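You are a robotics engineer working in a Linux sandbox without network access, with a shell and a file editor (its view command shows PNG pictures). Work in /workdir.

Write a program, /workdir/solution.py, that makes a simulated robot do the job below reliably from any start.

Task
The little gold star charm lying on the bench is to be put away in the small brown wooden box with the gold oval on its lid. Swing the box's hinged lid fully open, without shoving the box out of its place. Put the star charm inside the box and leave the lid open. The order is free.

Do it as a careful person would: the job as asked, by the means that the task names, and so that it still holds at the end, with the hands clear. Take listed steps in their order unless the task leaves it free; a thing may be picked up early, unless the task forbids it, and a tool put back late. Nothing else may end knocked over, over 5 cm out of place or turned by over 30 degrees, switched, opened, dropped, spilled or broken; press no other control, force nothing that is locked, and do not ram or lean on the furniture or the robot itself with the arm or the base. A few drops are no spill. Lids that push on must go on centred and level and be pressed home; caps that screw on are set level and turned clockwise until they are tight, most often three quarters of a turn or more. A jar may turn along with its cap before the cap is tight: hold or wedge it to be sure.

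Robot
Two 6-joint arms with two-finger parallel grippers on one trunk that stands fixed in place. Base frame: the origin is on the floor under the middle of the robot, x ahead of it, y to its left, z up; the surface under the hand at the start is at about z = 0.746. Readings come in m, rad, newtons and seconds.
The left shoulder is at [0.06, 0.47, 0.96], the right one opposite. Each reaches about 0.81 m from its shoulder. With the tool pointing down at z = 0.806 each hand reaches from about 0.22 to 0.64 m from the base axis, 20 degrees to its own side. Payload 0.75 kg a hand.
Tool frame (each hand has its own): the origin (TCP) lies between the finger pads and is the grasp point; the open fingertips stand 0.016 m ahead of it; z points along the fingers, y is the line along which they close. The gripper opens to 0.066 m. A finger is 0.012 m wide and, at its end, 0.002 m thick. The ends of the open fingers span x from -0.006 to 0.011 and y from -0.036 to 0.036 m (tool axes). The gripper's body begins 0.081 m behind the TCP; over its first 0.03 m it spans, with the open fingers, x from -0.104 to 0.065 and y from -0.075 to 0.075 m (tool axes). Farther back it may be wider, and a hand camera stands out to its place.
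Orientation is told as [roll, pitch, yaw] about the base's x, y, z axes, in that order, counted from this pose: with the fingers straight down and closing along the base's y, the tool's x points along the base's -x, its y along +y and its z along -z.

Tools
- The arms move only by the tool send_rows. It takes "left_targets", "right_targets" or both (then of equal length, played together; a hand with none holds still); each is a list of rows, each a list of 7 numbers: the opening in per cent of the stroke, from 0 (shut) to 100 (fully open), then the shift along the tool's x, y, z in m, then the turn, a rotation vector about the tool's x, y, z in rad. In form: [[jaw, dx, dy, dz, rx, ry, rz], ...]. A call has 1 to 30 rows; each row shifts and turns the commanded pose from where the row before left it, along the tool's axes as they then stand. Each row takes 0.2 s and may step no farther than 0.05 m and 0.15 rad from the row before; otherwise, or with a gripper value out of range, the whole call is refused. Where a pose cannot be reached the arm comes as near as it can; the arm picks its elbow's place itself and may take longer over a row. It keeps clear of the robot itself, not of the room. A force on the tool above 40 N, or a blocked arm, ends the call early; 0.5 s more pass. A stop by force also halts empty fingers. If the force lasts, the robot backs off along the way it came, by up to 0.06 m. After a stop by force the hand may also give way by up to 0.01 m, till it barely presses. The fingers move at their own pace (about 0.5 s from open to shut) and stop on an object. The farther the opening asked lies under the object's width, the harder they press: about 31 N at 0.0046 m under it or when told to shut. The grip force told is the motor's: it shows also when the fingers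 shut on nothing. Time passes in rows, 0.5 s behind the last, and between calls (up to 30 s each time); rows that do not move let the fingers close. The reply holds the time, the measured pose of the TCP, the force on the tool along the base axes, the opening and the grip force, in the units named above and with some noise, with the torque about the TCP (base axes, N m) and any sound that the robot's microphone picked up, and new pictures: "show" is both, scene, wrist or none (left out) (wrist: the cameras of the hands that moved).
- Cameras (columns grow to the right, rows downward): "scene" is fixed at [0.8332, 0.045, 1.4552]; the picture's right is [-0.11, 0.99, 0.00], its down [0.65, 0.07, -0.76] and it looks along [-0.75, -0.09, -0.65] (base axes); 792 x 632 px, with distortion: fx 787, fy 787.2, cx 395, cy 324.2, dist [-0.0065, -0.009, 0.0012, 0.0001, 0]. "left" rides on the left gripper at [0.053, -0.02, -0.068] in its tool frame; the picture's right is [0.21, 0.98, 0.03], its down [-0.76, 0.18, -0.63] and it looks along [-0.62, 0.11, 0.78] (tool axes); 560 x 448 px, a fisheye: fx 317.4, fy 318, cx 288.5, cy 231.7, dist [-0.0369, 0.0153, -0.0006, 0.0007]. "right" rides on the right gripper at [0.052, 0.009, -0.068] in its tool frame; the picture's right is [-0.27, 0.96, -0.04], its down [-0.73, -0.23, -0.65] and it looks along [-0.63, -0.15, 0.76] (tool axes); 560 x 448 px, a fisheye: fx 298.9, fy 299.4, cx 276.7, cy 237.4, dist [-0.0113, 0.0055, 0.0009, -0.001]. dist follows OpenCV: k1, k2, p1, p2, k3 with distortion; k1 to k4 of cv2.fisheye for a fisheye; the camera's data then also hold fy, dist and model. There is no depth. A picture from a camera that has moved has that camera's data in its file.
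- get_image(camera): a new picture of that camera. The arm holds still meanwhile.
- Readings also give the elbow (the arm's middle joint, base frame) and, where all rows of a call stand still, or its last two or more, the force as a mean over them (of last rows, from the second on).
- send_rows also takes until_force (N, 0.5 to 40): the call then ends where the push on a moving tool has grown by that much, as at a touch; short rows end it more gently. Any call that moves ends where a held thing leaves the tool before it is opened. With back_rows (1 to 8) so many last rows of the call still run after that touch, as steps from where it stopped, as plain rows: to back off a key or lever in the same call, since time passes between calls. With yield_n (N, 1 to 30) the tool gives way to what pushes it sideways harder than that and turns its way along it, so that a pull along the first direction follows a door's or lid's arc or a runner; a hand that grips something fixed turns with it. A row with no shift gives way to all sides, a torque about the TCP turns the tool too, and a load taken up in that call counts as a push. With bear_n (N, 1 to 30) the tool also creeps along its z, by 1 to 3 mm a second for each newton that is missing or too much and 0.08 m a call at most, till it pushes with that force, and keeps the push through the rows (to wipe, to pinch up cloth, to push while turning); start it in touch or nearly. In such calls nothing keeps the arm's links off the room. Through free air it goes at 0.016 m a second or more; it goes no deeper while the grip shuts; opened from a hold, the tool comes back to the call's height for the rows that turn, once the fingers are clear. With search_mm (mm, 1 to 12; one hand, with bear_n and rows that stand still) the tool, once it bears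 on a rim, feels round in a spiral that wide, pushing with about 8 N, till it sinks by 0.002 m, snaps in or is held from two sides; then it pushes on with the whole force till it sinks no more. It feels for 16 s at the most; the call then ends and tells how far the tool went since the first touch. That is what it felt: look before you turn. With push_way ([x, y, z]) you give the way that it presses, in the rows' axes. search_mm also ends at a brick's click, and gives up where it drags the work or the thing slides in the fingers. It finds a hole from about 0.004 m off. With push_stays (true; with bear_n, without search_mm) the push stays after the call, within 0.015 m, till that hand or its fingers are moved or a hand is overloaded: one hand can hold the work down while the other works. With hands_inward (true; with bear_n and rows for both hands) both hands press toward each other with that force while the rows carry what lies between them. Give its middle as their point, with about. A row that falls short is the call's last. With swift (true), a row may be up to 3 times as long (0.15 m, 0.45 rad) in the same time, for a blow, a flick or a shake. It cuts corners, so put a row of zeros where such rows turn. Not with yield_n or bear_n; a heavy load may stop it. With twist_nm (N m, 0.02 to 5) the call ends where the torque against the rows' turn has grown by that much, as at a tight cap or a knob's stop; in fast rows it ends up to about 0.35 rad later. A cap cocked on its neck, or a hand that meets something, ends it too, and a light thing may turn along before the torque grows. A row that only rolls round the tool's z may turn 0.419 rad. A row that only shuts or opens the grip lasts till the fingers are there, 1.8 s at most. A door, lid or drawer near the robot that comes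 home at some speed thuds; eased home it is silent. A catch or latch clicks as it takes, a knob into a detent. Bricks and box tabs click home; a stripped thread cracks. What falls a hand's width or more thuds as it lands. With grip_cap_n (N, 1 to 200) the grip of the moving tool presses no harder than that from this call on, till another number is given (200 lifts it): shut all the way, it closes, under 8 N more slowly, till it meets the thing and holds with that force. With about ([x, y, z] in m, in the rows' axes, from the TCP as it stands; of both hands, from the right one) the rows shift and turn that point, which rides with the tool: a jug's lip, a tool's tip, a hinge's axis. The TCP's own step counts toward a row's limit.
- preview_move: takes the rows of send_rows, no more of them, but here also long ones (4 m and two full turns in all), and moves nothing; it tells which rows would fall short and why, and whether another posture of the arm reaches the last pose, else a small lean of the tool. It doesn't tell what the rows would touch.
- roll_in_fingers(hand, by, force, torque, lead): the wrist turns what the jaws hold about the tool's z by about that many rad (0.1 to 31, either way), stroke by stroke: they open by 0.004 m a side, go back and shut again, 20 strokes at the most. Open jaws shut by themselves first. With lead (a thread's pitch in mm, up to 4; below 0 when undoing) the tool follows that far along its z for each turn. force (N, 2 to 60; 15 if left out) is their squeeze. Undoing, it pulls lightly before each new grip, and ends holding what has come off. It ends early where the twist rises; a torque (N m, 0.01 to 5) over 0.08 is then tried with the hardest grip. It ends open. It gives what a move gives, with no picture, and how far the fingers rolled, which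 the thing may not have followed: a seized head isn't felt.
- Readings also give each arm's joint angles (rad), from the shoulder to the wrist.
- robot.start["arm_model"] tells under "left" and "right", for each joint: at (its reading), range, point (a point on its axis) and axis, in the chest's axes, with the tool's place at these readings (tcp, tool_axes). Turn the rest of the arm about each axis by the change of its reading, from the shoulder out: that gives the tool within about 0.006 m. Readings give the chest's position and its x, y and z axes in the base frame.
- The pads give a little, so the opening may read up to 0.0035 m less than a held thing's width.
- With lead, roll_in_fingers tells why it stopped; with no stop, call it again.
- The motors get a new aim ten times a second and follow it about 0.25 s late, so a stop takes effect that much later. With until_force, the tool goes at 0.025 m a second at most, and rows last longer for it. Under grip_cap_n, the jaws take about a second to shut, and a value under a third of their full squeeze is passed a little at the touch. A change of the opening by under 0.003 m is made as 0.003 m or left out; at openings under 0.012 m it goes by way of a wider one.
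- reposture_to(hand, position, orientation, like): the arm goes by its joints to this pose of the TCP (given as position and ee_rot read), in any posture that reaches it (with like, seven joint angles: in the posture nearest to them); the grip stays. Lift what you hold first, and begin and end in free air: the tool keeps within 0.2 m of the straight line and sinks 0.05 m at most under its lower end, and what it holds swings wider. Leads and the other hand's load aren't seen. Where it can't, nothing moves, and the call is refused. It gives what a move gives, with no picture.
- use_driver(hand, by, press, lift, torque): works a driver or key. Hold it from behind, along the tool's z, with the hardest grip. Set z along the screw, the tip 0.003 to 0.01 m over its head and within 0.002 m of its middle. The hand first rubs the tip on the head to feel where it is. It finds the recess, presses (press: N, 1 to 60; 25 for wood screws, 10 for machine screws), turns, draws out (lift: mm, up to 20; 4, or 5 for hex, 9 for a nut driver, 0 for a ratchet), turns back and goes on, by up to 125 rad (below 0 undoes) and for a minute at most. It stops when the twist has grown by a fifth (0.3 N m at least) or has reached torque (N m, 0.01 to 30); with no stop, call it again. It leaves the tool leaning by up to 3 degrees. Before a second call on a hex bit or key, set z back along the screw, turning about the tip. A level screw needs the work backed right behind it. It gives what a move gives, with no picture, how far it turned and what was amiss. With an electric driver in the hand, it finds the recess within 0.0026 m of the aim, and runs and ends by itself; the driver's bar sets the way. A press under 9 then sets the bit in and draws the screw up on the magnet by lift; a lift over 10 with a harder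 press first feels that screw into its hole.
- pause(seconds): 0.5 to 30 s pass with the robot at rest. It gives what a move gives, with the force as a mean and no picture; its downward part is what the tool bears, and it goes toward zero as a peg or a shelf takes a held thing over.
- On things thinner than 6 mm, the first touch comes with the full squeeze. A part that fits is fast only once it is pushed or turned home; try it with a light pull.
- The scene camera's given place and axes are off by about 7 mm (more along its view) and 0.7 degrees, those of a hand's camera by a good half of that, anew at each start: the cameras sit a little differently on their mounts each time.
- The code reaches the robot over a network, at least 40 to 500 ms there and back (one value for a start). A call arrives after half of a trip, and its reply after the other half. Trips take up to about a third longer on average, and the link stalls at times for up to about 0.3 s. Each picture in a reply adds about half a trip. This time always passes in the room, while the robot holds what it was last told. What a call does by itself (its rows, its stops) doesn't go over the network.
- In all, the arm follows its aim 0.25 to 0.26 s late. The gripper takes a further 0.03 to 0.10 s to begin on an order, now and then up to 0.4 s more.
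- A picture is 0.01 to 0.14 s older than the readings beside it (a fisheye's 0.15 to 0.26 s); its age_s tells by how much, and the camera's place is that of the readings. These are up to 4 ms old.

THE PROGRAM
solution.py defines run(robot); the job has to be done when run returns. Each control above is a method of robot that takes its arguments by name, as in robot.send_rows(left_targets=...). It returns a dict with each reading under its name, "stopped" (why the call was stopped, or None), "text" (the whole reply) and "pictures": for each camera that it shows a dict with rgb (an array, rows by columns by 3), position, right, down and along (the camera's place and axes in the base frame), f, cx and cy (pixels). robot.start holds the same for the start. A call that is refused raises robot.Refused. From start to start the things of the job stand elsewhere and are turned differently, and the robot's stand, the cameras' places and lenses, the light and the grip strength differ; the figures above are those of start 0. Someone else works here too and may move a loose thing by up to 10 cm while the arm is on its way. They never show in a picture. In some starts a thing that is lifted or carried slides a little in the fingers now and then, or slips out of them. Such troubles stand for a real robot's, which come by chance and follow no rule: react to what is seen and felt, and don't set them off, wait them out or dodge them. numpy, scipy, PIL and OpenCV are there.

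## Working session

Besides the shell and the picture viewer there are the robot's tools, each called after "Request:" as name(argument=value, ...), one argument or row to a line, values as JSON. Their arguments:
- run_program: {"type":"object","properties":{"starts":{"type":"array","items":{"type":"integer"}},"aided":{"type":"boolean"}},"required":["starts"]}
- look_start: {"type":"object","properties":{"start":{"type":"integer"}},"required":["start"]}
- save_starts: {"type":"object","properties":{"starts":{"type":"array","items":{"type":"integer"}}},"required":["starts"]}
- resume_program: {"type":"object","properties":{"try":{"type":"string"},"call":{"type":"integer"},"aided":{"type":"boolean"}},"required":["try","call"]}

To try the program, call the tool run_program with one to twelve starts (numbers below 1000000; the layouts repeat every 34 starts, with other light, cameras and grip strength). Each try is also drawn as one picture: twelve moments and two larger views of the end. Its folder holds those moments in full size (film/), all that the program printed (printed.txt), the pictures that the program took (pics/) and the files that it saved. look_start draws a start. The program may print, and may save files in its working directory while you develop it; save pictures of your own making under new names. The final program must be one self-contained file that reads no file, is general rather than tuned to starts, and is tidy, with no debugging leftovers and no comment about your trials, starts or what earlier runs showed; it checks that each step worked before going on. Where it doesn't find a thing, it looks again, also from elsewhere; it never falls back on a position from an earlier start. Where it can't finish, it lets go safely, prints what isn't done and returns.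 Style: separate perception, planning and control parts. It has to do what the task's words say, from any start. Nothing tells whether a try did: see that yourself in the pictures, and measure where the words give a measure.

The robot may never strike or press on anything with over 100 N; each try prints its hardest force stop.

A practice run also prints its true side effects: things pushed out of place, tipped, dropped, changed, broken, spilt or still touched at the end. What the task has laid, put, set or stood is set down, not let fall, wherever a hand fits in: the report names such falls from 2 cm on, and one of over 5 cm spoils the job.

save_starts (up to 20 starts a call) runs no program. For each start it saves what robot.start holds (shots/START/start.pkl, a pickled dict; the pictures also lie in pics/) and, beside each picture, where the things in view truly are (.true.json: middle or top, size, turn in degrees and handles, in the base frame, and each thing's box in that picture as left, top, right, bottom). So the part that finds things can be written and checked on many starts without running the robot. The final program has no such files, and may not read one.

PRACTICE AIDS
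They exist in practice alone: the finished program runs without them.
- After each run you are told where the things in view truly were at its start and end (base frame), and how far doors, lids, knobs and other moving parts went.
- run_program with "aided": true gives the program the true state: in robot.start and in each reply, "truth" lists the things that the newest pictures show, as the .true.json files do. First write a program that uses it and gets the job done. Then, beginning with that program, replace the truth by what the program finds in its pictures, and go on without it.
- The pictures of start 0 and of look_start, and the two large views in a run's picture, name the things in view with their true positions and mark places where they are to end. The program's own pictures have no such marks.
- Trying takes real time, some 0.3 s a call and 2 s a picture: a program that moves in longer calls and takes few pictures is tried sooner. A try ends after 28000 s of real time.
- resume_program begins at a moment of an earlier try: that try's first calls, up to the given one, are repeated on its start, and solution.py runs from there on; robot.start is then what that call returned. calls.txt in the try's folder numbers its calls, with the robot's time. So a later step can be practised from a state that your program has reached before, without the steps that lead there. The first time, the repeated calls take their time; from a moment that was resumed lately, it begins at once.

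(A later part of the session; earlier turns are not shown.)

Request:
run_program(
  starts=[14,1,19,15],
  aided=true,
)

```text
start 14: the program ran to its end; ended at 402 s after 211 calls; force stops 0; side effects: none; picture: runs/039_start14/film.png
truly, at the start (base frame, m): music box lid middle [0.422, 0.0, 0.811], turned to -0.0 degrees (shut 0.0, open 100.0); star charm middle [0.314, -0.091, 0.746], turned -92.0 degrees; music box middle [0.422, 0.0, 0.774], turned 134.0 degrees; music box crank middle [0.455, 0.055, 0.773], turned to 0.5 degrees (shut 0.0, open 360.0); brush washer key middle [0.561, -0.152, 0.771], slid to -0.0 (shut 0.0, open 0.002); nail drill bit middle [0.45, 0.205, 0.754], turned to 0.0 degrees (shut 0.0, open 360.0); nail drill switch middle [0.448, 0.296, 0.773], slid to 0.0 (shut 0.0, open 0.008); nail drill middle [0.448, 0.293, 0.756], turned -89.0 degrees; brush washer mat middle [0.616, -0.193, 0.776], turned to -0.0 degrees (shut 0.0, open 360.0); brush washer middle [0.604, -0.184, 0.781], turned -126.0 degrees; water jug middle [0.575, -0.339, 0.806], turned -109.0 degrees; bangle middle [0.526, 0.068, 0.751], turned -126.0 degrees; ring middle [0.545, 0.125, 0.75], turned -126.0 degrees; make-up brush middle [0.585, -0.06, 0.753], turned 1.0 degrees; ring dish middle [0.536, 0.081, 0.749], turned -126.0 degrees; make-up brush middle [0.598, -0.1, 0.753], turned -10.0 degrees
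truly, at the end (base frame, m): music box lid middle [0.385, -0.04, 0.849], turned to 100.0 degrees (shut 0.0, open 100.0); star charm middle [0.399, 0.027, 0.774], turned 65.0 degrees; music box middle [0.424, -0.003, 0.774], turned 133.0 degrees; bag sealer arm middle [0.448, -0.586, 0.809], turned to -0.0 degrees (shut 0.0, open 18.0); packing board middle [0.37, -0.586, 0.793], turned -88.0 degrees; gel brush middle [0.583, 0.438, 0.823], turned -89.0 degrees; gel brush middle [0.583, 0.412, 0.823], turned -89.0 degrees; nail drill switch middle [0.448, 0.296, 0.773], slid to 0.0 (shut 0.0, open 0.008); loose nail tip middle [0.496, 0.403, 0.745], turned 36.0 degrees; emery board middle [0.493, 0.503, 0.745], turned -86.0 degrees; nail drill middle [0.448, 0.293, 0.756], turned -89.0 degrees; water jug middle [0.575, -0.339, 0.806], turned -109.0 degrees; gel brush pot middle [0.583, 0.425, 0.786], turned -89.0 degrees; bag sealer middle [0.448, -0.604, 0.769], turned -89.0 degrees; loose nail tip middle [0.532, 0.394, 0.745], turned -69.0 degrees; emery board middle [0.527, 0.519, 0.745], turned -96.0 degrees
truly, parts that move: music box lid turns from 0 (shut) to 100 (open) degrees: -0 at the start, -0 to 100 on the way, 100 at the end; music box crank turns from 0 (shut) to 360 (open) degrees: 0.5 at the start, 0.5 to 14.4 on the way, 14.4 at the end; brush washer key slides from 0 (shut) to 2 (open) mm: -0 at the start, -0 to -0 on the way, -0 at the end; nail drill bit turns from 0 (shut) to 360 (open) degrees: 0 at the start, 0 to 0 on the way, 0 at the end; nail drill switch slides from 0 (shut) to 8 (open) mm: 0 at the start, 0 to 0 on the way, 0 at the end; brush washer mat turns from 0 (shut) to 360 (open) degrees: -0 at the start, -0 to -0 on the way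, -0 at the end; bag sealer arm turns from 0 (shut) to 18 (open) degrees: -0 at the start, -0 to -0 on the way, -0 at the end; ultrasonic cleaner key slides from 0 (shut) to 2 (open) mm: -0 at the start, -0 to -0 on the way, -0 at the end
Setback: the right hand was stopped: stopped in row 4 (right hand): the held thing left the tool; the commanded pose is now the measured one.
Setback: the work is not where it was.
Setback: the left hand was stopped: stopped in row 3 (left hand): the held thing left the tool; the commanded pose is now the measured one.
The lid is open and the star lies in the box.

start 1: the program ran to its end; ended at 297 s after 155 calls; force stops 0; side effects: none; picture: runs/039_start1/film.png
truly, at the start (base frame, m): music box lid middle [0.329, 0.004, 0.822], turned to -0.0 degrees (shut 0.0, open 100.0); star charm middle [0.398, -0.161, 0.757], turned 63.0 degrees; music box middle [0.329, 0.004, 0.785], turned 98.0 degrees; music box crank middle [0.388, 0.03, 0.784], turned to 0.5 degrees (shut 0.0, open 360.0); nail drill bit middle [0.364, 0.264, 0.766], turned to 0.0 degrees (shut 0.0, open 360.0); ring middle [0.463, 0.177, 0.761], turned -68.0 degrees; bangle middle [0.5, 0.131, 0.763], turned -68.0 degrees; ring dish middle [0.494, 0.147, 0.76], turned -68.0 degrees; ring middle [0.497, 0.191, 0.762], turned -68.0 degrees; felt cleaning pad middle [0.505, 0.252, 0.768]; nail drill switch middle [0.384, 0.354, 0.784], slid to 0.0 (shut 0.0, open 0.008); make-up brush middle [0.51, 0.031, 0.764], turned 4.0 degrees; nail drill middle [0.383, 0.35, 0.767], turned -102.0 degrees; make-up brush middle [0.513, 0.002, 0.764], turned 4.0 degrees; nail polish cap middle [0.523, 0.341, 0.809], turned -64.0 degrees;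 brush washer key middle [0.477, -0.147, 0.782], slid to -0.0 (shut 0.0, open 0.002)
truly, at the end (base frame, m): music box lid middle [0.28, -0.003, 0.86], turned to 98.0 degrees (shut 0.0, open 100.0); star charm middle [0.314, -0.019, 0.788], turned -126.0 degrees; music box middle [0.331, 0.007, 0.785], turned 100.0 degrees; gel brush middle [0.489, 0.473, 0.834], turned -86.0 degrees; gel brush middle [0.487, 0.499, 0.834], turned -86.0 degrees; bag sealer arm middle [0.4, -0.53, 0.821], turned to -0.0 degrees (shut 0.0, open 18.0); nail polish cap middle [0.518, 0.413, 0.809], turned -110.0 degrees; nail drill switch middle [0.384, 0.354, 0.784], slid to 0.0 (shut 0.0, open 0.008); nail polish cap middle [0.521, 0.377, 0.809], turned -83.0 degrees; gel brush pot middle [0.488, 0.486, 0.797], turned -86.0 degrees; nail polish cap middle [0.523, 0.341, 0.809], turned -64.0 degrees; nail drill middle [0.383, 0.35, 0.767], turned -102.0 degrees; loose nail tip middle [0.403, 0.46, 0.757], turned 39.0 degrees; loose nail tip middle [0.438, 0.452, 0.757], turned -66.0 degrees; packing board middle [0.322, -0.533, 0.766], turned -86.0 degrees; water jug middle [0.488, -0.301, 0.817], turned -79.0 degrees
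truly, parts that move: music box lid turns from 0 (shut) to 100 (open) degrees: -0 at the start, -0 to 98.1 on the way, 98 at the end; music box crank turns from 0 (shut) to 360 (open) degrees: 0.5 at the start, 0.5 to 17.7 on the way, 17.7 at the end; nail drill bit turns from 0 (shut) to 360 (open) degrees: 0 at the start, 0 to 0 on the way, 0 at the end; nail drill switch slides from 0 (shut) to 8 (open) mm: 0 at the start, 0 to 0 on the way, 0 at the end; brush washer key slides from 0 (shut) to 2 (open) mm: -0 at the start, -0 to -0 on the way, -0 at the end; bag sealer arm turns from 0 (shut) to 18 (open) degrees: -0 at the start, -0 to -0 on the way, -0 at the end; brush washer mat turns from 0 (shut) to 360 (open) degrees: -0 at the start, -0 to -0 on the way, -0 at the end; ultrasonic cleaner key slides from 0 (shut) to 2 (open) mm: -0 at the start, -0 to -0 on the way, -0 at the end
Setback: the star is not in sight.
The lid is open and the star lies in the box.

start 19: the program ran to its end; ended at 298 s after 155 calls; force stops 0; side effects: none; picture: runs/039_start19/film.png
truly, at the start (base frame, m): music box lid middle [0.307, 0.155, 0.819], turned to -0.0 degrees (shut 0.0, open 100.0); star charm middle [0.266, 0.054, 0.755], turned 93.0 degrees; music box middle [0.307, 0.155, 0.783], turned -166.0 degrees; nail drill switch middle [0.443, 0.357, 0.781], slid to 0.0 (shut 0.0, open 0.008); nail drill middle [0.446, 0.354, 0.764], turned -45.0 degrees; music box crank middle [0.275, 0.211, 0.781], turned to 0.5 degrees (shut 0.0, open 360.0); gel brush middle [0.571, 0.469, 0.831], turned -90.0 degrees; loose nail tip middle [0.448, 0.476, 0.754], turned 47.0 degrees; gel brush middle [0.571, 0.496, 0.831], turned -90.0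 degrees; nail drill bit middle [0.508, 0.292, 0.763], turned to 0.0 degrees (shut 0.0, open 360.0); nail polish cap middle [0.596, 0.372, 0.807], turned -88.0 degrees; nail polish cap middle [0.596, 0.408, 0.807], turned -115.0 degrees; brush washer key middle [0.493, -0.132, 0.779], slid to -0.0 (shut 0.0, open 0.002); loose nail tip middle [0.519, 0.453, 0.754], turned -70.0 degrees; gel brush pot middle [0.571, 0.483, 0.794], turned -90.0 degrees; nail polish cap middle [0.616, 0.31, 0.807], turned -56.0 degrees
truly, at the end (base frame, m): 
truly, parts that move: music box lid turns from 0 (shut) to 100 (open) degrees: -0 at the start, -0 to 100 on the way, 100 at the end; nail drill switch slides from 0 (shut) to 8 (open) mm: 0 at the start, 0 to 0 on the way, 0 at the end; music box crank turns from 0 (shut) to 360 (open) degrees: 0.5 at the start, 0.5 to 13.8 on the way, 13.8 at the end; nail drill bit turns from 0 (shut) to 360 (open) degrees: 0 at the start, 0 to 0 on the way, 0 at the end; brush washer key slides from 0 (shut) to 2 (open) mm: -0 at the start, -0 to -0 on the way, -0 at the end; music box swan turns from 0 (shut) to 360 (open) degrees: 37.6 at the start, 37.6 to 37.6 on the way, 37.6 at the end; brush washer mat turns from 0 (shut) to 360 (open) degrees: -0 at the start, -0 to -0 on the way, -0 at the end
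Setback: the work is not where it was.
The lid is open and the star lies in the box.

start 15: the program ran to its end; ended at 273 s after 132 calls; force stops 0; side effects: none; picture: runs/039_start15/film.png
truly, at the start (base frame, m): music box lid middle [0.402, -0.022, 0.827], turned to -0.0 degrees (shut 0.0, open 100.0); star charm middle [0.338, -0.234, 0.762], turned 143.0 degrees; music box middle [0.402, -0.022, 0.79], turned 7.0 degrees; music box crank middle [0.426, -0.082, 0.789], turned to 0.5 degrees (shut 0.0, open 360.0); nail drill bit middle [0.386, 0.26, 0.771], turned to 0.0 degrees (shut 0.0, open 360.0); water jug middle [0.549, -0.292, 0.822], turned -75.0 degrees; brush washer key middle [0.485, -0.165, 0.787], slid to -0.0 (shut 0.0, open 0.002); brush washer mat middle [0.547, -0.137, 0.793], turned to -0.0 degrees (shut 0.0, open 360.0); brush washer middle [0.534, -0.143, 0.798], turned -66.0 degrees; bangle middle [0.561, 0.104, 0.768], turned -93.0 degrees; ring middle [0.547, 0.163, 0.767], turned -93.0 degrees; nail drill switch middle [0.444, 0.331, 0.789], slid to 0.0 (shut 0.0, open 0.008); bag sealer arm middle [0.452, -0.542, 0.826], turned to -0.0 degrees (shut 0.0, open 18.0); ring dish middle [0.562, 0.122, 0.766], turned -93.0 degrees; nail drill middle [0.442, 0.328, 0.772], turned -130.0 degrees; ring middle [0.582, 0.162, 0.767], turned -93.0 degrees
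truly, at the end (base frame, m): music box lid middle [0.398, 0.032, 0.866], turned to 96.1 degrees (shut 0.0, open 100.0); star charm middle [0.284, -0.318, 0.762], turned 140.0 degrees; music box middle [0.406, -0.019, 0.79], turned 9.0 degrees; bag sealer arm middle [0.452, -0.542, 0.826], turned to -0.0 degrees (shut 0.0, open 18.0); nail drill switch middle [0.444, 0.331, 0.789], slid to 0.0 (shut 0.0, open 0.008); packing board middle [0.373, -0.543, 0.771], turned -87.0 degrees; nail drill middle [0.442, 0.328, 0.772], turned -130.0 degrees; loose nail tip middle [0.478, 0.448, 0.762], turned 38.0 degrees; bag sealer middle [0.452, -0.56, 0.785], turned -87.0 degrees; gel brush pot middle [0.564, 0.472, 0.802], turned -87.0 degrees; loose nail tip middle [0.514, 0.439, 0.762], turned -67.0 degrees; emery board middle [0.473, 0.547, 0.761], turned -84.0 degrees; water jug middle [0.549, -0.292, 0.822], turned -75.0 degrees; nail drill bit middle [0.386, 0.26, 0.771], turned to 0.0 degrees (shut 0.0, open 360.0); loose nail tip middle [0.53, 0.508, 0.762], turned -32.0 degrees; emery board middle [0.506, 0.565, 0.761], turned 86.0 degrees
truly, parts that move: music box lid turns from 0 (shut) to 100 (open) degrees: -0 at the start, -0 to 96.2 on the way, 96.1 at the end; music box crank turns from 0 (shut) to 360 (open) degrees: 0.5 at the start, 0.5 to 3.3 on the way, 3.3 at the end; nail drill bit turns from 0 (shut) to 360 (open) degrees: 0 at the start, 0 to 0 on the way, 0 at the end; brush washer key slides from 0 (shut) to 2 (open) mm: -0 at the start, -0 to -0 on the way, -0 at the end; brush washer mat turns from 0 (shut) to 360 (open) degrees: -0 at the start, -0 to -0 on the way, -0 at the end; nail drill switch slides from 0 (shut) to 8 (open) mm: 0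 at the start, 0 to 0 on the way, 0 at the end; bag sealer arm turns from 0 (shut) to 18 (open) degrees: -0 at the start, -0 to -0 on the way, -0 at the end; ultrasonic cleaner key slides from 0 (shut) to 2 (open) mm: -0 at the start, -0 to -0 on the way, -0 at the end
Setback: the star is not in sight.
The lid is open and the star lies in the box.
```

```bash
cd /workdir && ls && ls src dev runs | head -150 && wc -l src/*.py && grep star_in_box runs/039_start15/out.txt | head
```

```text
__pycache__
dev
old
pics
runs
shots
solution.py
src
start0
view
dev:
a1.py
arm1.py
bd.py
build.sh
cal.py
cam0.py
ck.py
col.py
crank.py
crops.py
dims.py
e1.py
e10.py
e11.py
e12.py
e13.py
e14.py
e15.py
e2.py
e3.py
e4.py
e5.py
e6.py
e7.py
e8.py
e9.py
ed.py
exp_base.py
fb.py
fitfinger.py
fr.py
fs.py
gl.py
hp.py
ik0.py
ik1.py
ik2.py
jb.py
k.sh
kin0.py
kp.py
ld.py
lib.py
mk.sh
montage.py
o.sh
p1.py
p2.py
p3.py
p4.py
place.npz
plat.py
s1.py
s10.py
s2.py
s3.py
s4.py
s5.py
s6.py
s7.py
s8.py
s9.py
show.sh
st.sh
stiff.py
sub.py
t1.py
t2.py
t3.py
t4.py
th.py
tips.py
tq.py
tq2.py
tw.py
util.py
v.py
wrap.py

runs:
002_start6
003_start0
003_start1
004_start10
005_start16
005_start5
005_start8
006_start15
006_start16
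006_start19
006_start3
006_start5
007_start10
007_start3
008_start1
008_start10
008_start3
009_start1
009_start2
010_start1
010_start3
010_start6
011_start3
012_start1
012_start14
012_start3
013_start1
013_start15
013_start19
013_start2
014_start2
014_start3
015_start3
016_start15
016_start3
017_start3
018_start0
018_start5
019_start11
019_start12
019_start13
019_start4
019_start7
019_start8
019_start9
020_start3
021_start3
022_start15
022_start2
022_start3
025_start0
025_start1
025_start3
026_start0
027_start0
027_start1
027_start14
027_start19
028_start1
029_start1
030_start1
030_start14
031_start1
031_start14
031_start19
032_start1
032_start14
032_start19
033_start1
  106 src/00_head.py
  178 src/10_picture.py
   60 src/11_fingers.py
  255 src/12_box.py
  103 src/13_star.py
   45 src/14_track.py
  127 src/20_kin.py
  283 src/21_plan.py
  132 src/22_starplan.py
  190 src/30_arm.py
  414 src/40_job.py
 1893 total
   k star_in_box 116 False 
   k star_in_box 131 True 
```

```bash
cd /workdir && cat src/40_job.py
```

```text
LIKELY_AJAR, SURELY_AJAR = np.radians(4), np.radians(6)
OPEN_FROM, STILL_OPEN_FROM = np.radians(97), np.radians(94)
GENTLE_GRIP, STAR_GRIP = 8, 16
FIRST_TORQUE, MOST_TORQUE = 2.2, 3.0
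ATTEMPTS = 16


class Job:
    """The steps of the job; each raises a Setback where its check fails."""

    def __init__(self, robot):
        self.robot, self.arms = robot, {}
        for hand in HANDS:
            self.arms[hand] = Arm(robot, hand, self.arms)
        self.models = {hand: arm.model for hand, arm in self.arms.items()}
        self.tracker = BoxTracker(self.models)
        self.album = deque(maxlen=8)  # the latest pictures that show much of the bench
        self.box_lost = True
        self.lid_open = self.stowed = False
        self.latched, self.shut_gape = True, None
        self.twists = 0   # tries at the catch so far
        self.straddle = None  # the one that a hand is in
        self.relay_cost = 6.0  # of passing the star to the other hand
        self.star = None  # where it lies on the bench, if known
        self.grip = None  # how it is held, if it is

    @property
    def box(self):
        return self.tracker.box

    def advance(self):
        """Do the next thing that is missing."""
        if self.box_lost:
            self.locate_box()
        elif self.grip:
            self.deliver_star()
        elif not self.lid_open:
            self.open_lid()
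        elif self.star:
            self.pick_star()
        else:
            self.locate_star()

    def undone(self):
        return ([] if self.lid_open else ["the lid is not fully open"]) + ([] if self.stowed else ["the star is not in the box"])

    def recover(self):
        """Draw the hands back from whatever they are close to, and see whether the star is still held."""
        with suppress(Setback):
            if self.straddle:
                self.leave_straddle()
        for arm in self.arms.values():
            with suppress(Setback):
                if self.carries(arm):
                    arm.set_jaws(0, STAR_GRIP)
            if self.carries(arm) and arm.width < STAR_WIDTH / 2:
                self.grip = None
            with suppress(Setback):
                if self.box and arm.model.clearance(arm.pose, arm.width, obstacles_with(self.box)) < 0.015:
                    arm.glide([backed_off(arm.pose, 0.05)], 0.005, free=False)

    def finish(self):
        """Lay down what is held and take the hands away."""
        for _ in range(3):
            try:
                if self.grip:
                    self.lay_star_down()
                return self.park_all()
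            except Setback:
                self.recover()

    # ---- getting about

    def carries(self, arm):
        return self.grip is not None and self.grip.hand == arm.hand

    def obstacles(self, arm):
        return obstacles_with(self.box) + self.arms[other_hand(arm.hand)].blocks()

    def travel(self, arm, goal, opening=None):
        if opening is not None and not self.carries(arm):
            arm.opening = opening
        arm.travel(goal, self.obstacles(arm))

    def park(self, hand, make_way=True):
        """Take a hand aside; the other one first, if that stands in its way."""
        arm = self.arms[hand]
        if np.linalg.norm(arm.pose.origin - rest_pose(arm.model).origin) < 0.05:
            return
        try:
            self.travel(arm, rest_pose(arm.model))
        except NoWay:
            if not make_way:
                raise
            self.park(other_hand(hand), False)
            self.park(hand, False)

    def park_all(self):
        for hand in sorted(HANDS, key=lambda hand: -self.arms[hand].pose.origin[2]):
            self.park(hand)

    def take_turn(self, hand):
        """The arm of this hand, with its joints' zeros known and the other one out of its way."""
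        if hand not in self.tracker.calibrated:
            self.survey_box(hand)
        self.park(other_hand(hand))
        return self.arms[hand]

    def nearest_hand(self):
        return min(HANDS, key=lambda hand: np.linalg.norm(self.arms[hand].pose.origin - self.box.pose.origin))

    def home_in(self, arm, goal_of, far, near, opening, look):
        """Go to goal_of(far), then to goal_of(near), with a look from each that keeps the goal up to date."""
        planned = goal_of(0)
        self.travel(arm, goal_of(far), opening)
        for approach in (arm.limber, lambda: arm.settle(goal_of(near), 0.003)):
            approach()
            look()
            change = planned.step_to(goal_of(0))
            if np.linalg.norm(change[:3]) > 0.03 or np.linalg.norm(change[3:]) > 0.2:
                raise Setback("the work is not where it was")

    # ---- looking

    def view_from_above(self, arm, target, distance, side=UP):
        """Bring the camera over the target; False if it cannot get there."""
        self.park(other_hand(arm.hand))
        for factor in (1, 1.4, 2):
            view = plan_view(arm.model, target, factor * distance, side, self.obstacles(arm))
            if view:
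                self.travel(arm, view, STROKE)
                return True
        return False

    def overviews(self):
        """Pictures of the bench, as the arms stand and with the arms out of the way."""
        for clear_view in (lambda: None, self.park_all):
            clear_view()
            pictures = [Picture(self.robot.get_image(camera="scene")["pictures"]["scene"])]
            pictures += [arm.look() for arm in self.arms.values()]
            self.album.extend(pictures)
            yield from pictures

    def close_views(self):
        """Pictures of the bench from above, part after part."""
        for hand, x, y in itertools.product(HANDS, (0.27, 0.43), (0.3, 0.15, 0.0)):
            arm = self.arms[hand]
            if self.view_from_above(arm, np.array([x, y * np.sign(arm.model.shoulder[1]), BENCH_Z]), 0.2):
                self.album.append(arm.look())
                yield self.album[-1]

    def locate_box(self):
        for seen in filter(None, map(discover_box, itertools.chain(self.overviews(), self.close_views()))):
            self.tracker.restart(seen)
            with suppress(Setback):
                self.survey_box(self.grip.hand if self.grip else HANDS[int(seen.pose.origin[1] < 0)])
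                self.latched = self.box.angle < LIKELY_AJAR
                return
        raise Impasse("the box is nowhere to be seen")

    def survey_box(self, hand, aside=0.0):
        arm, box = self.arms[hand], self.box
        side = box.pose.axes @ [0.25 * np.sin(box.angle), aside, 1]
        if not self.view_from_above(arm, box.pose.to_world([0, 0, 0.07]), 0.11, side):
            raise Setback(f"the {hand} hand cannot look at the box")
        self.album.append(self.sight_box(arm, 0.04, either_way=True))

    def sight_box(self, arm, lid_doubt=0.02, either_way=False):
        """Bring the box's place up to date from a new picture, which is returned."""
        picture = arm.look()
        spread = box_spread(0.012 if arm.hand in self.tracker.calibrated else 0.07, lid_doubt)
        seen = refind_box(picture, self.box, spread)
        self.box_lost = seen is None
        if self.box_lost:
            raise Setback("the box is not in sight")
        seen = right_way_round(picture, seen, spread, trust=0.1) if either_way else seen
        self.tracker.update(arm.hand, arm.joints, seen)
        self.lid_open = seen.angle > (STILL_OPEN_FROM if self.lid_open else OPEN_FROM)
        return picture.seen_from(self.box.pose @ seen.pose.inverse() @ picture.pose)

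    # ---- the lid

    def open_lid(self):
        if self.latched and not self.has_come_ajar():
            self.unlatch()
        else:
            self.latched = False
            self.swing_lid()

    def has_come_ajar(self):
        """Compare the box's front with how it first looked: out of its catch, the lid stands a little ajar."""
        hand, view = plan_front_view(self.models, self.box) or (None, None)
        if hand is None:
            raise Impasse("no hand can look at the box's front")
        arm = self.take_turn(hand)
        self.travel(arm, view, STROKE)
        gape = slit_depth(self.sight_box(arm, 0.04, either_way=True), self.box) + 3 * self.box.angle
        self.shut_gape = self.shut_gape or gape
        return gape > self.shut_gape + 0.17 or self.box.angle > SURELY_AJAR

    def unlatch(self):
        """One hand holds the box down while the other lifts the lid out of its catch."""
        for hand in set(HANDS) - self.tracker.calibrated:
            self.survey_box(hand)
        self.tracker.box = replace(self.box, angle=0.0)
        plan = plan_unlatch(self.models, self.box)
        if plan is None:
            raise Impasse("the hands cannot both reach the box")
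        straddle, hold = plan
        twister, holder = self.arms[straddle.hand], self.take_turn(hold.hand)
        self.home_in(holder, lambda up: hold.pose(self.box).shifted(up * UP), 0.05, 0.012, 0,
                     lambda: self.sight_box(holder, 0.003))
        self.home_in(twister, lambda up: straddle.before_box(self.box, up), 0.055, 0.036 - 0.03 * straddle.lean, STROKE,
                     lambda: self.sight_box(twister, 0.003))
        twister.glide([straddle.before_box(self.box, 0.003)], 0.005)
        self.sight_box(twister, 0.003)
        self.take_straddle(twister, straddle)
        with self.holding_down(holder, hold) as press:
            self.twist_lid_up(twister, straddle, press)
            self.leave_straddle()

    @contextmanager
    def holding_down(self, arm, hold):
        """Press the box on the bench meanwhile. Should it rear up, it is brought down before it is let go."""
        def press():
            arm.bear_down(firmest_press(arm.joints), 0.1 * self.box.front - UP)

        arm.settle(hold.pose(self.box).shifted(0.006 * UP), 0.002)
        arm.glide([hold.pose(self.box).shifted(-0.003 * UP)], 0.002, free=False)
        touch = arm.pose
        try:
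            press()
            yield press
        finally:
            if (touch.origin - arm.pose.origin) @ self.box.front > 0.001:
                arm.urge(arm.pose, touch.shifted(0.001 * self.box.front), 2 * self.box.front - 15 * UP, np.zeros(3))
            arm.relax()
            arm.glide([arm.pose.shifted(0.03 * UP)], 0.005, free=False)

    def tab_height(self, arm):
        return fit_box(arm.look(), self.box, box_spread(0.005, 0.04)).tab[2]

    def leave_straddle(self):
        straddle, self.straddle = self.straddle, None
        arm = self.arms[straddle.hand]
        arm.set_jaws(STROKE)
        arm.glide(straddle.way_out(self.box, arm.pose), 0.004, free=False)

    def take_straddle(self, arm, straddle):
        arm.settle(straddle.before_box(self.box, 0.003), 0.0015)
        self.straddle = straddle
        arm.glide(straddle.way_in(self.box), 0.003)
        arm.set_jaws(STROKE - 0.01, GENTLE_GRIP)
        self.sight_box(arm, 0.003)
        wall_finger = [0, -straddle.wall * straddle.camera_side * STROKE / 2, 0]
        too_far_out = (arm.pose.to_world(wall_finger) - straddle.pose(self.box).to_world(wall_finger)) @ self.box.front
        if arm.width < STROKE - 0.005 or too_far_out > 0.004:
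            raise Setback("the fingers have missed the box")

    def twist_lid_up(self, twister, straddle, press):
        """Twist till the tab has risen. The jaws may wedge by then, so they swing off the wall while still twisting."""
        box, axis = self.box, straddle.axis(self.box)
        sideways, swing = straddle.wall * box.side, straddle.wall * UP
        most_torque, rise = min(MOST_TORQUE, FIRST_TORQUE + 0.4 * self.twists), 0.0026 + 0.0015 * self.twists
        lift = min(4.0, 2.0 + self.twists) * UP
        self.twists += 1
        twister.set_jaws(STROKE - 0.01)
        grip, height = twister.pose, self.tab_height(twister)
        angle = torque = 0.0
        for _ in range(15):
            twister.urge(*(straddle.twisted(box, grip, angle + step) for step in (0, 0.012)),
                         lift - 2 * sideways, np.clip(torque - 0.2, 0.2, most_torque - 0.6) * axis + 0.3 * swing)
            press()
            angle, torque = straddle.twist_of(twister.pose) - straddle.twist_of(grip), -twister.torque @ axis
            if (torque > most_torque or angle > MOST_TWIST or twister.width > STROKE + 0.0005
                    or (angle > 0.03 and self.tab_height(twister) > height + rise)):
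                break
        twister.set_jaws(STROKE)
        if twister.width > STROKE + 0.0001 or -twister.torque @ axis > 1.0:
            twister.urge(twister.pose, straddle.swung_out(box, twister.pose),
                         UP + 3 * sideways - 2 * box.front, 1.0 * axis - 0.5 * swing)

    def swing_lid(self):
        """Pinch the tab and carry the lid along its arc for one stroke."""
        stroke = plan_stroke(self.models, self.box, {hand: arm.pose for hand, arm in self.arms.items()})
        if stroke is None:
            raise Impasse("no hand reaches the lid's tab")
        arm = self.take_turn(stroke.hand)
        self.home_in(arm, lambda back: backed_off(stroke.pose(self.box, self.box.angle), back), APPROACH, 0.015,
                     TAB_OPENING, lambda: self.sight_box(arm))
        box, self.box_lost = self.box, True
        try:
            arm.glide([stroke.pose(box, box.angle)], 0.004, free=False)
            arm.set_jaws(0, GENTLE_GRIP)
            if arm.width < 0.012:
                raise Setback("the fingers have missed the tab")
            grip = stroke.pose(box, box.angle).inverse() @ arm.pose
            arm.glide([stroke.pose(box, angle) @ grip for angle in np.arange(stroke.end, box.angle, -0.05)[::-1]])
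            self.tracker.box = replace(box, angle=stroke.end)
        finally:
            arm.set_jaws(TAB_OPENING)
            arm.glide([backed_off(arm.pose, APPROACH)])
        self.sight_box(arm, 0.1)

    # ---- the star

    def locate_star(self):
        """See whether the star lies in the box; if not, find it on the bench."""
        if self.look_into_box(0.0):
            return
        body = self.box.blocks()["body"]
        for thorough in (False, True):
            for picture in self.close_views() if thorough else self.overviews():
                star = find_star(picture, self.box.pose.origin[2] + STAR_HEIGHT / 2, SURELY_STAR)
                if star and body.entry(picture.pose.origin, star.middle) > 1:
                    self.star = star
                    return
            if not thorough and (self.look_into_box(0.5) or self.look_into_box(-0.5)):
                return
        raise Impasse("the star is nowhere to be seen")

    def look_into_box(self, aside):
        self.survey_box(self.nearest_hand(), aside)
        self.stowed = star_in_box(self.album[-1], self.box)
        return self.stowed

    def sight_star(self, arm):
        self.album.append(arm.look())
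        self.star = refind_star(self.album[-1], self.star)
        if self.star is None:
            raise Setback("the star is not in sight")

    def pick_star(self):
        grip = plan_grip(self.models, self.star, self.box, self.album, self.relay_cost)
        if grip is None:
            self.star = None
            raise Impasse("no hand reaches the star")
        arm = self.take_turn(grip.hand)
        self.home_in(arm, lambda back: backed_off(grip.pose(self.star), back), STAR_HOVER, 0.03, grip.opening,
                     lambda: self.sight_star(arm))
        self.stand_astride_star(arm, grip)
        arm.set_jaws(0, STAR_GRIP)
        if abs(arm.width - STAR_WIDTH) > 0.006:
            arm.set_jaws(grip.opening)
            raise Setback("the fingers have missed the star")
        way_up, self.grip, self.star = grip.way_up(self.star), grip, None
        arm.glide(way_up)

    def stand_astride_star(self, arm, grip):
        """Set the fingertips on the bench, which tells its true height, with the star right between them."""
        for _ in range(4):
            goal = grip.pose(self.star)
            arm.touch_down(goal)
            self.star = replace(self.star, middle=self.star.middle + (arm.pose.origin - goal.origin) * UP)
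            self.sight_star(arm)
            along, across, _ = np.abs(arm.pose.to_local(grip.pose(self.star).origin))
            if along < 0.0028 * np.cos(grip.lean) and across < 0.3 * (grip.opening - STAR_WIDTH):
                return
            arm.glide([arm.pose.shifted(0.012 * UP)], 0.004, free=False)
        raise Setback("the fingers do not get astride the star")

    def deliver_star(self):
        """Set the held star down in the box; or on the bench, if the other hand has to take over."""
        arm = self.arms[self.grip.hand]
        release, cost = plan_release(arm.model, self.box, self.grip.star_in_hand())
        _, others_cost = plan_release(self.models[other_hand(arm.hand)], self.box, None)
        if not self.lid_open or cost >= self.relay_cost + others_cost:
            self.relay_cost *= 4
            return self.lay_star_down()
        self.park(other_hand(arm.hand))
        self.home_in(arm, lambda back: backed_off(self.box.pose @ release, back), BOX_HOVER, 0.04, 0,
                     lambda: self.sight_box(arm))
        goal = self.box.pose @ release
        arm.settle(backed_off(goal, 0.022))
        self.check_held(arm)
        arm.glide([goal], 0.003, free=False)
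        arm.set_jaws(arm.width + 0.0055)
        self.grip = None
        arm.glide([backed_off(goal, back) for back in (0.03, BOX_HOVER)], 0.006, free=False)

    def check_held(self, arm):
        if arm.width < STAR_WIDTH / 2:
            raise Setback("the star has slipped out")

    def lay_star_down(self):
        grip, arm = self.grip, self.arms[self.grip.hand]
        place = plan_relay(self.models, grip, self.box, self.album)
        if place is None:
            raise Setback("there is no free spot for the star")
        self.park(other_hand(arm.hand))
        self.travel(arm, grip.way_up(place)[-1])
        arm.limber()
        self.check_held(arm)
        arm.glide([backed_off(grip.pose(place), back) for back in (STAR_HOVER, 0.025)])
        arm.touch_down(grip.pose(place))
        arm.set_jaws(grip.opening)
        self.grip, self.star = None, place
        arm.glide(grip.way_up(place))


def run(robot):
    job = Job(robot)
    setbacks = 0
    for _ in range(40):
        if not job.undone() or setbacks >= ATTEMPTS:
            break
        try:
            job.advance()
        except Setback as setback:
            print(f"Setback: {setback}.")
            setbacks += 4 if isinstance(setback, Impasse) else 1
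            job.recover()
    job.finish()
    print("Not done: " + " and ".join(job.undone()) + "." if job.undone() else "The lid is open and the star lies in the box.")
```

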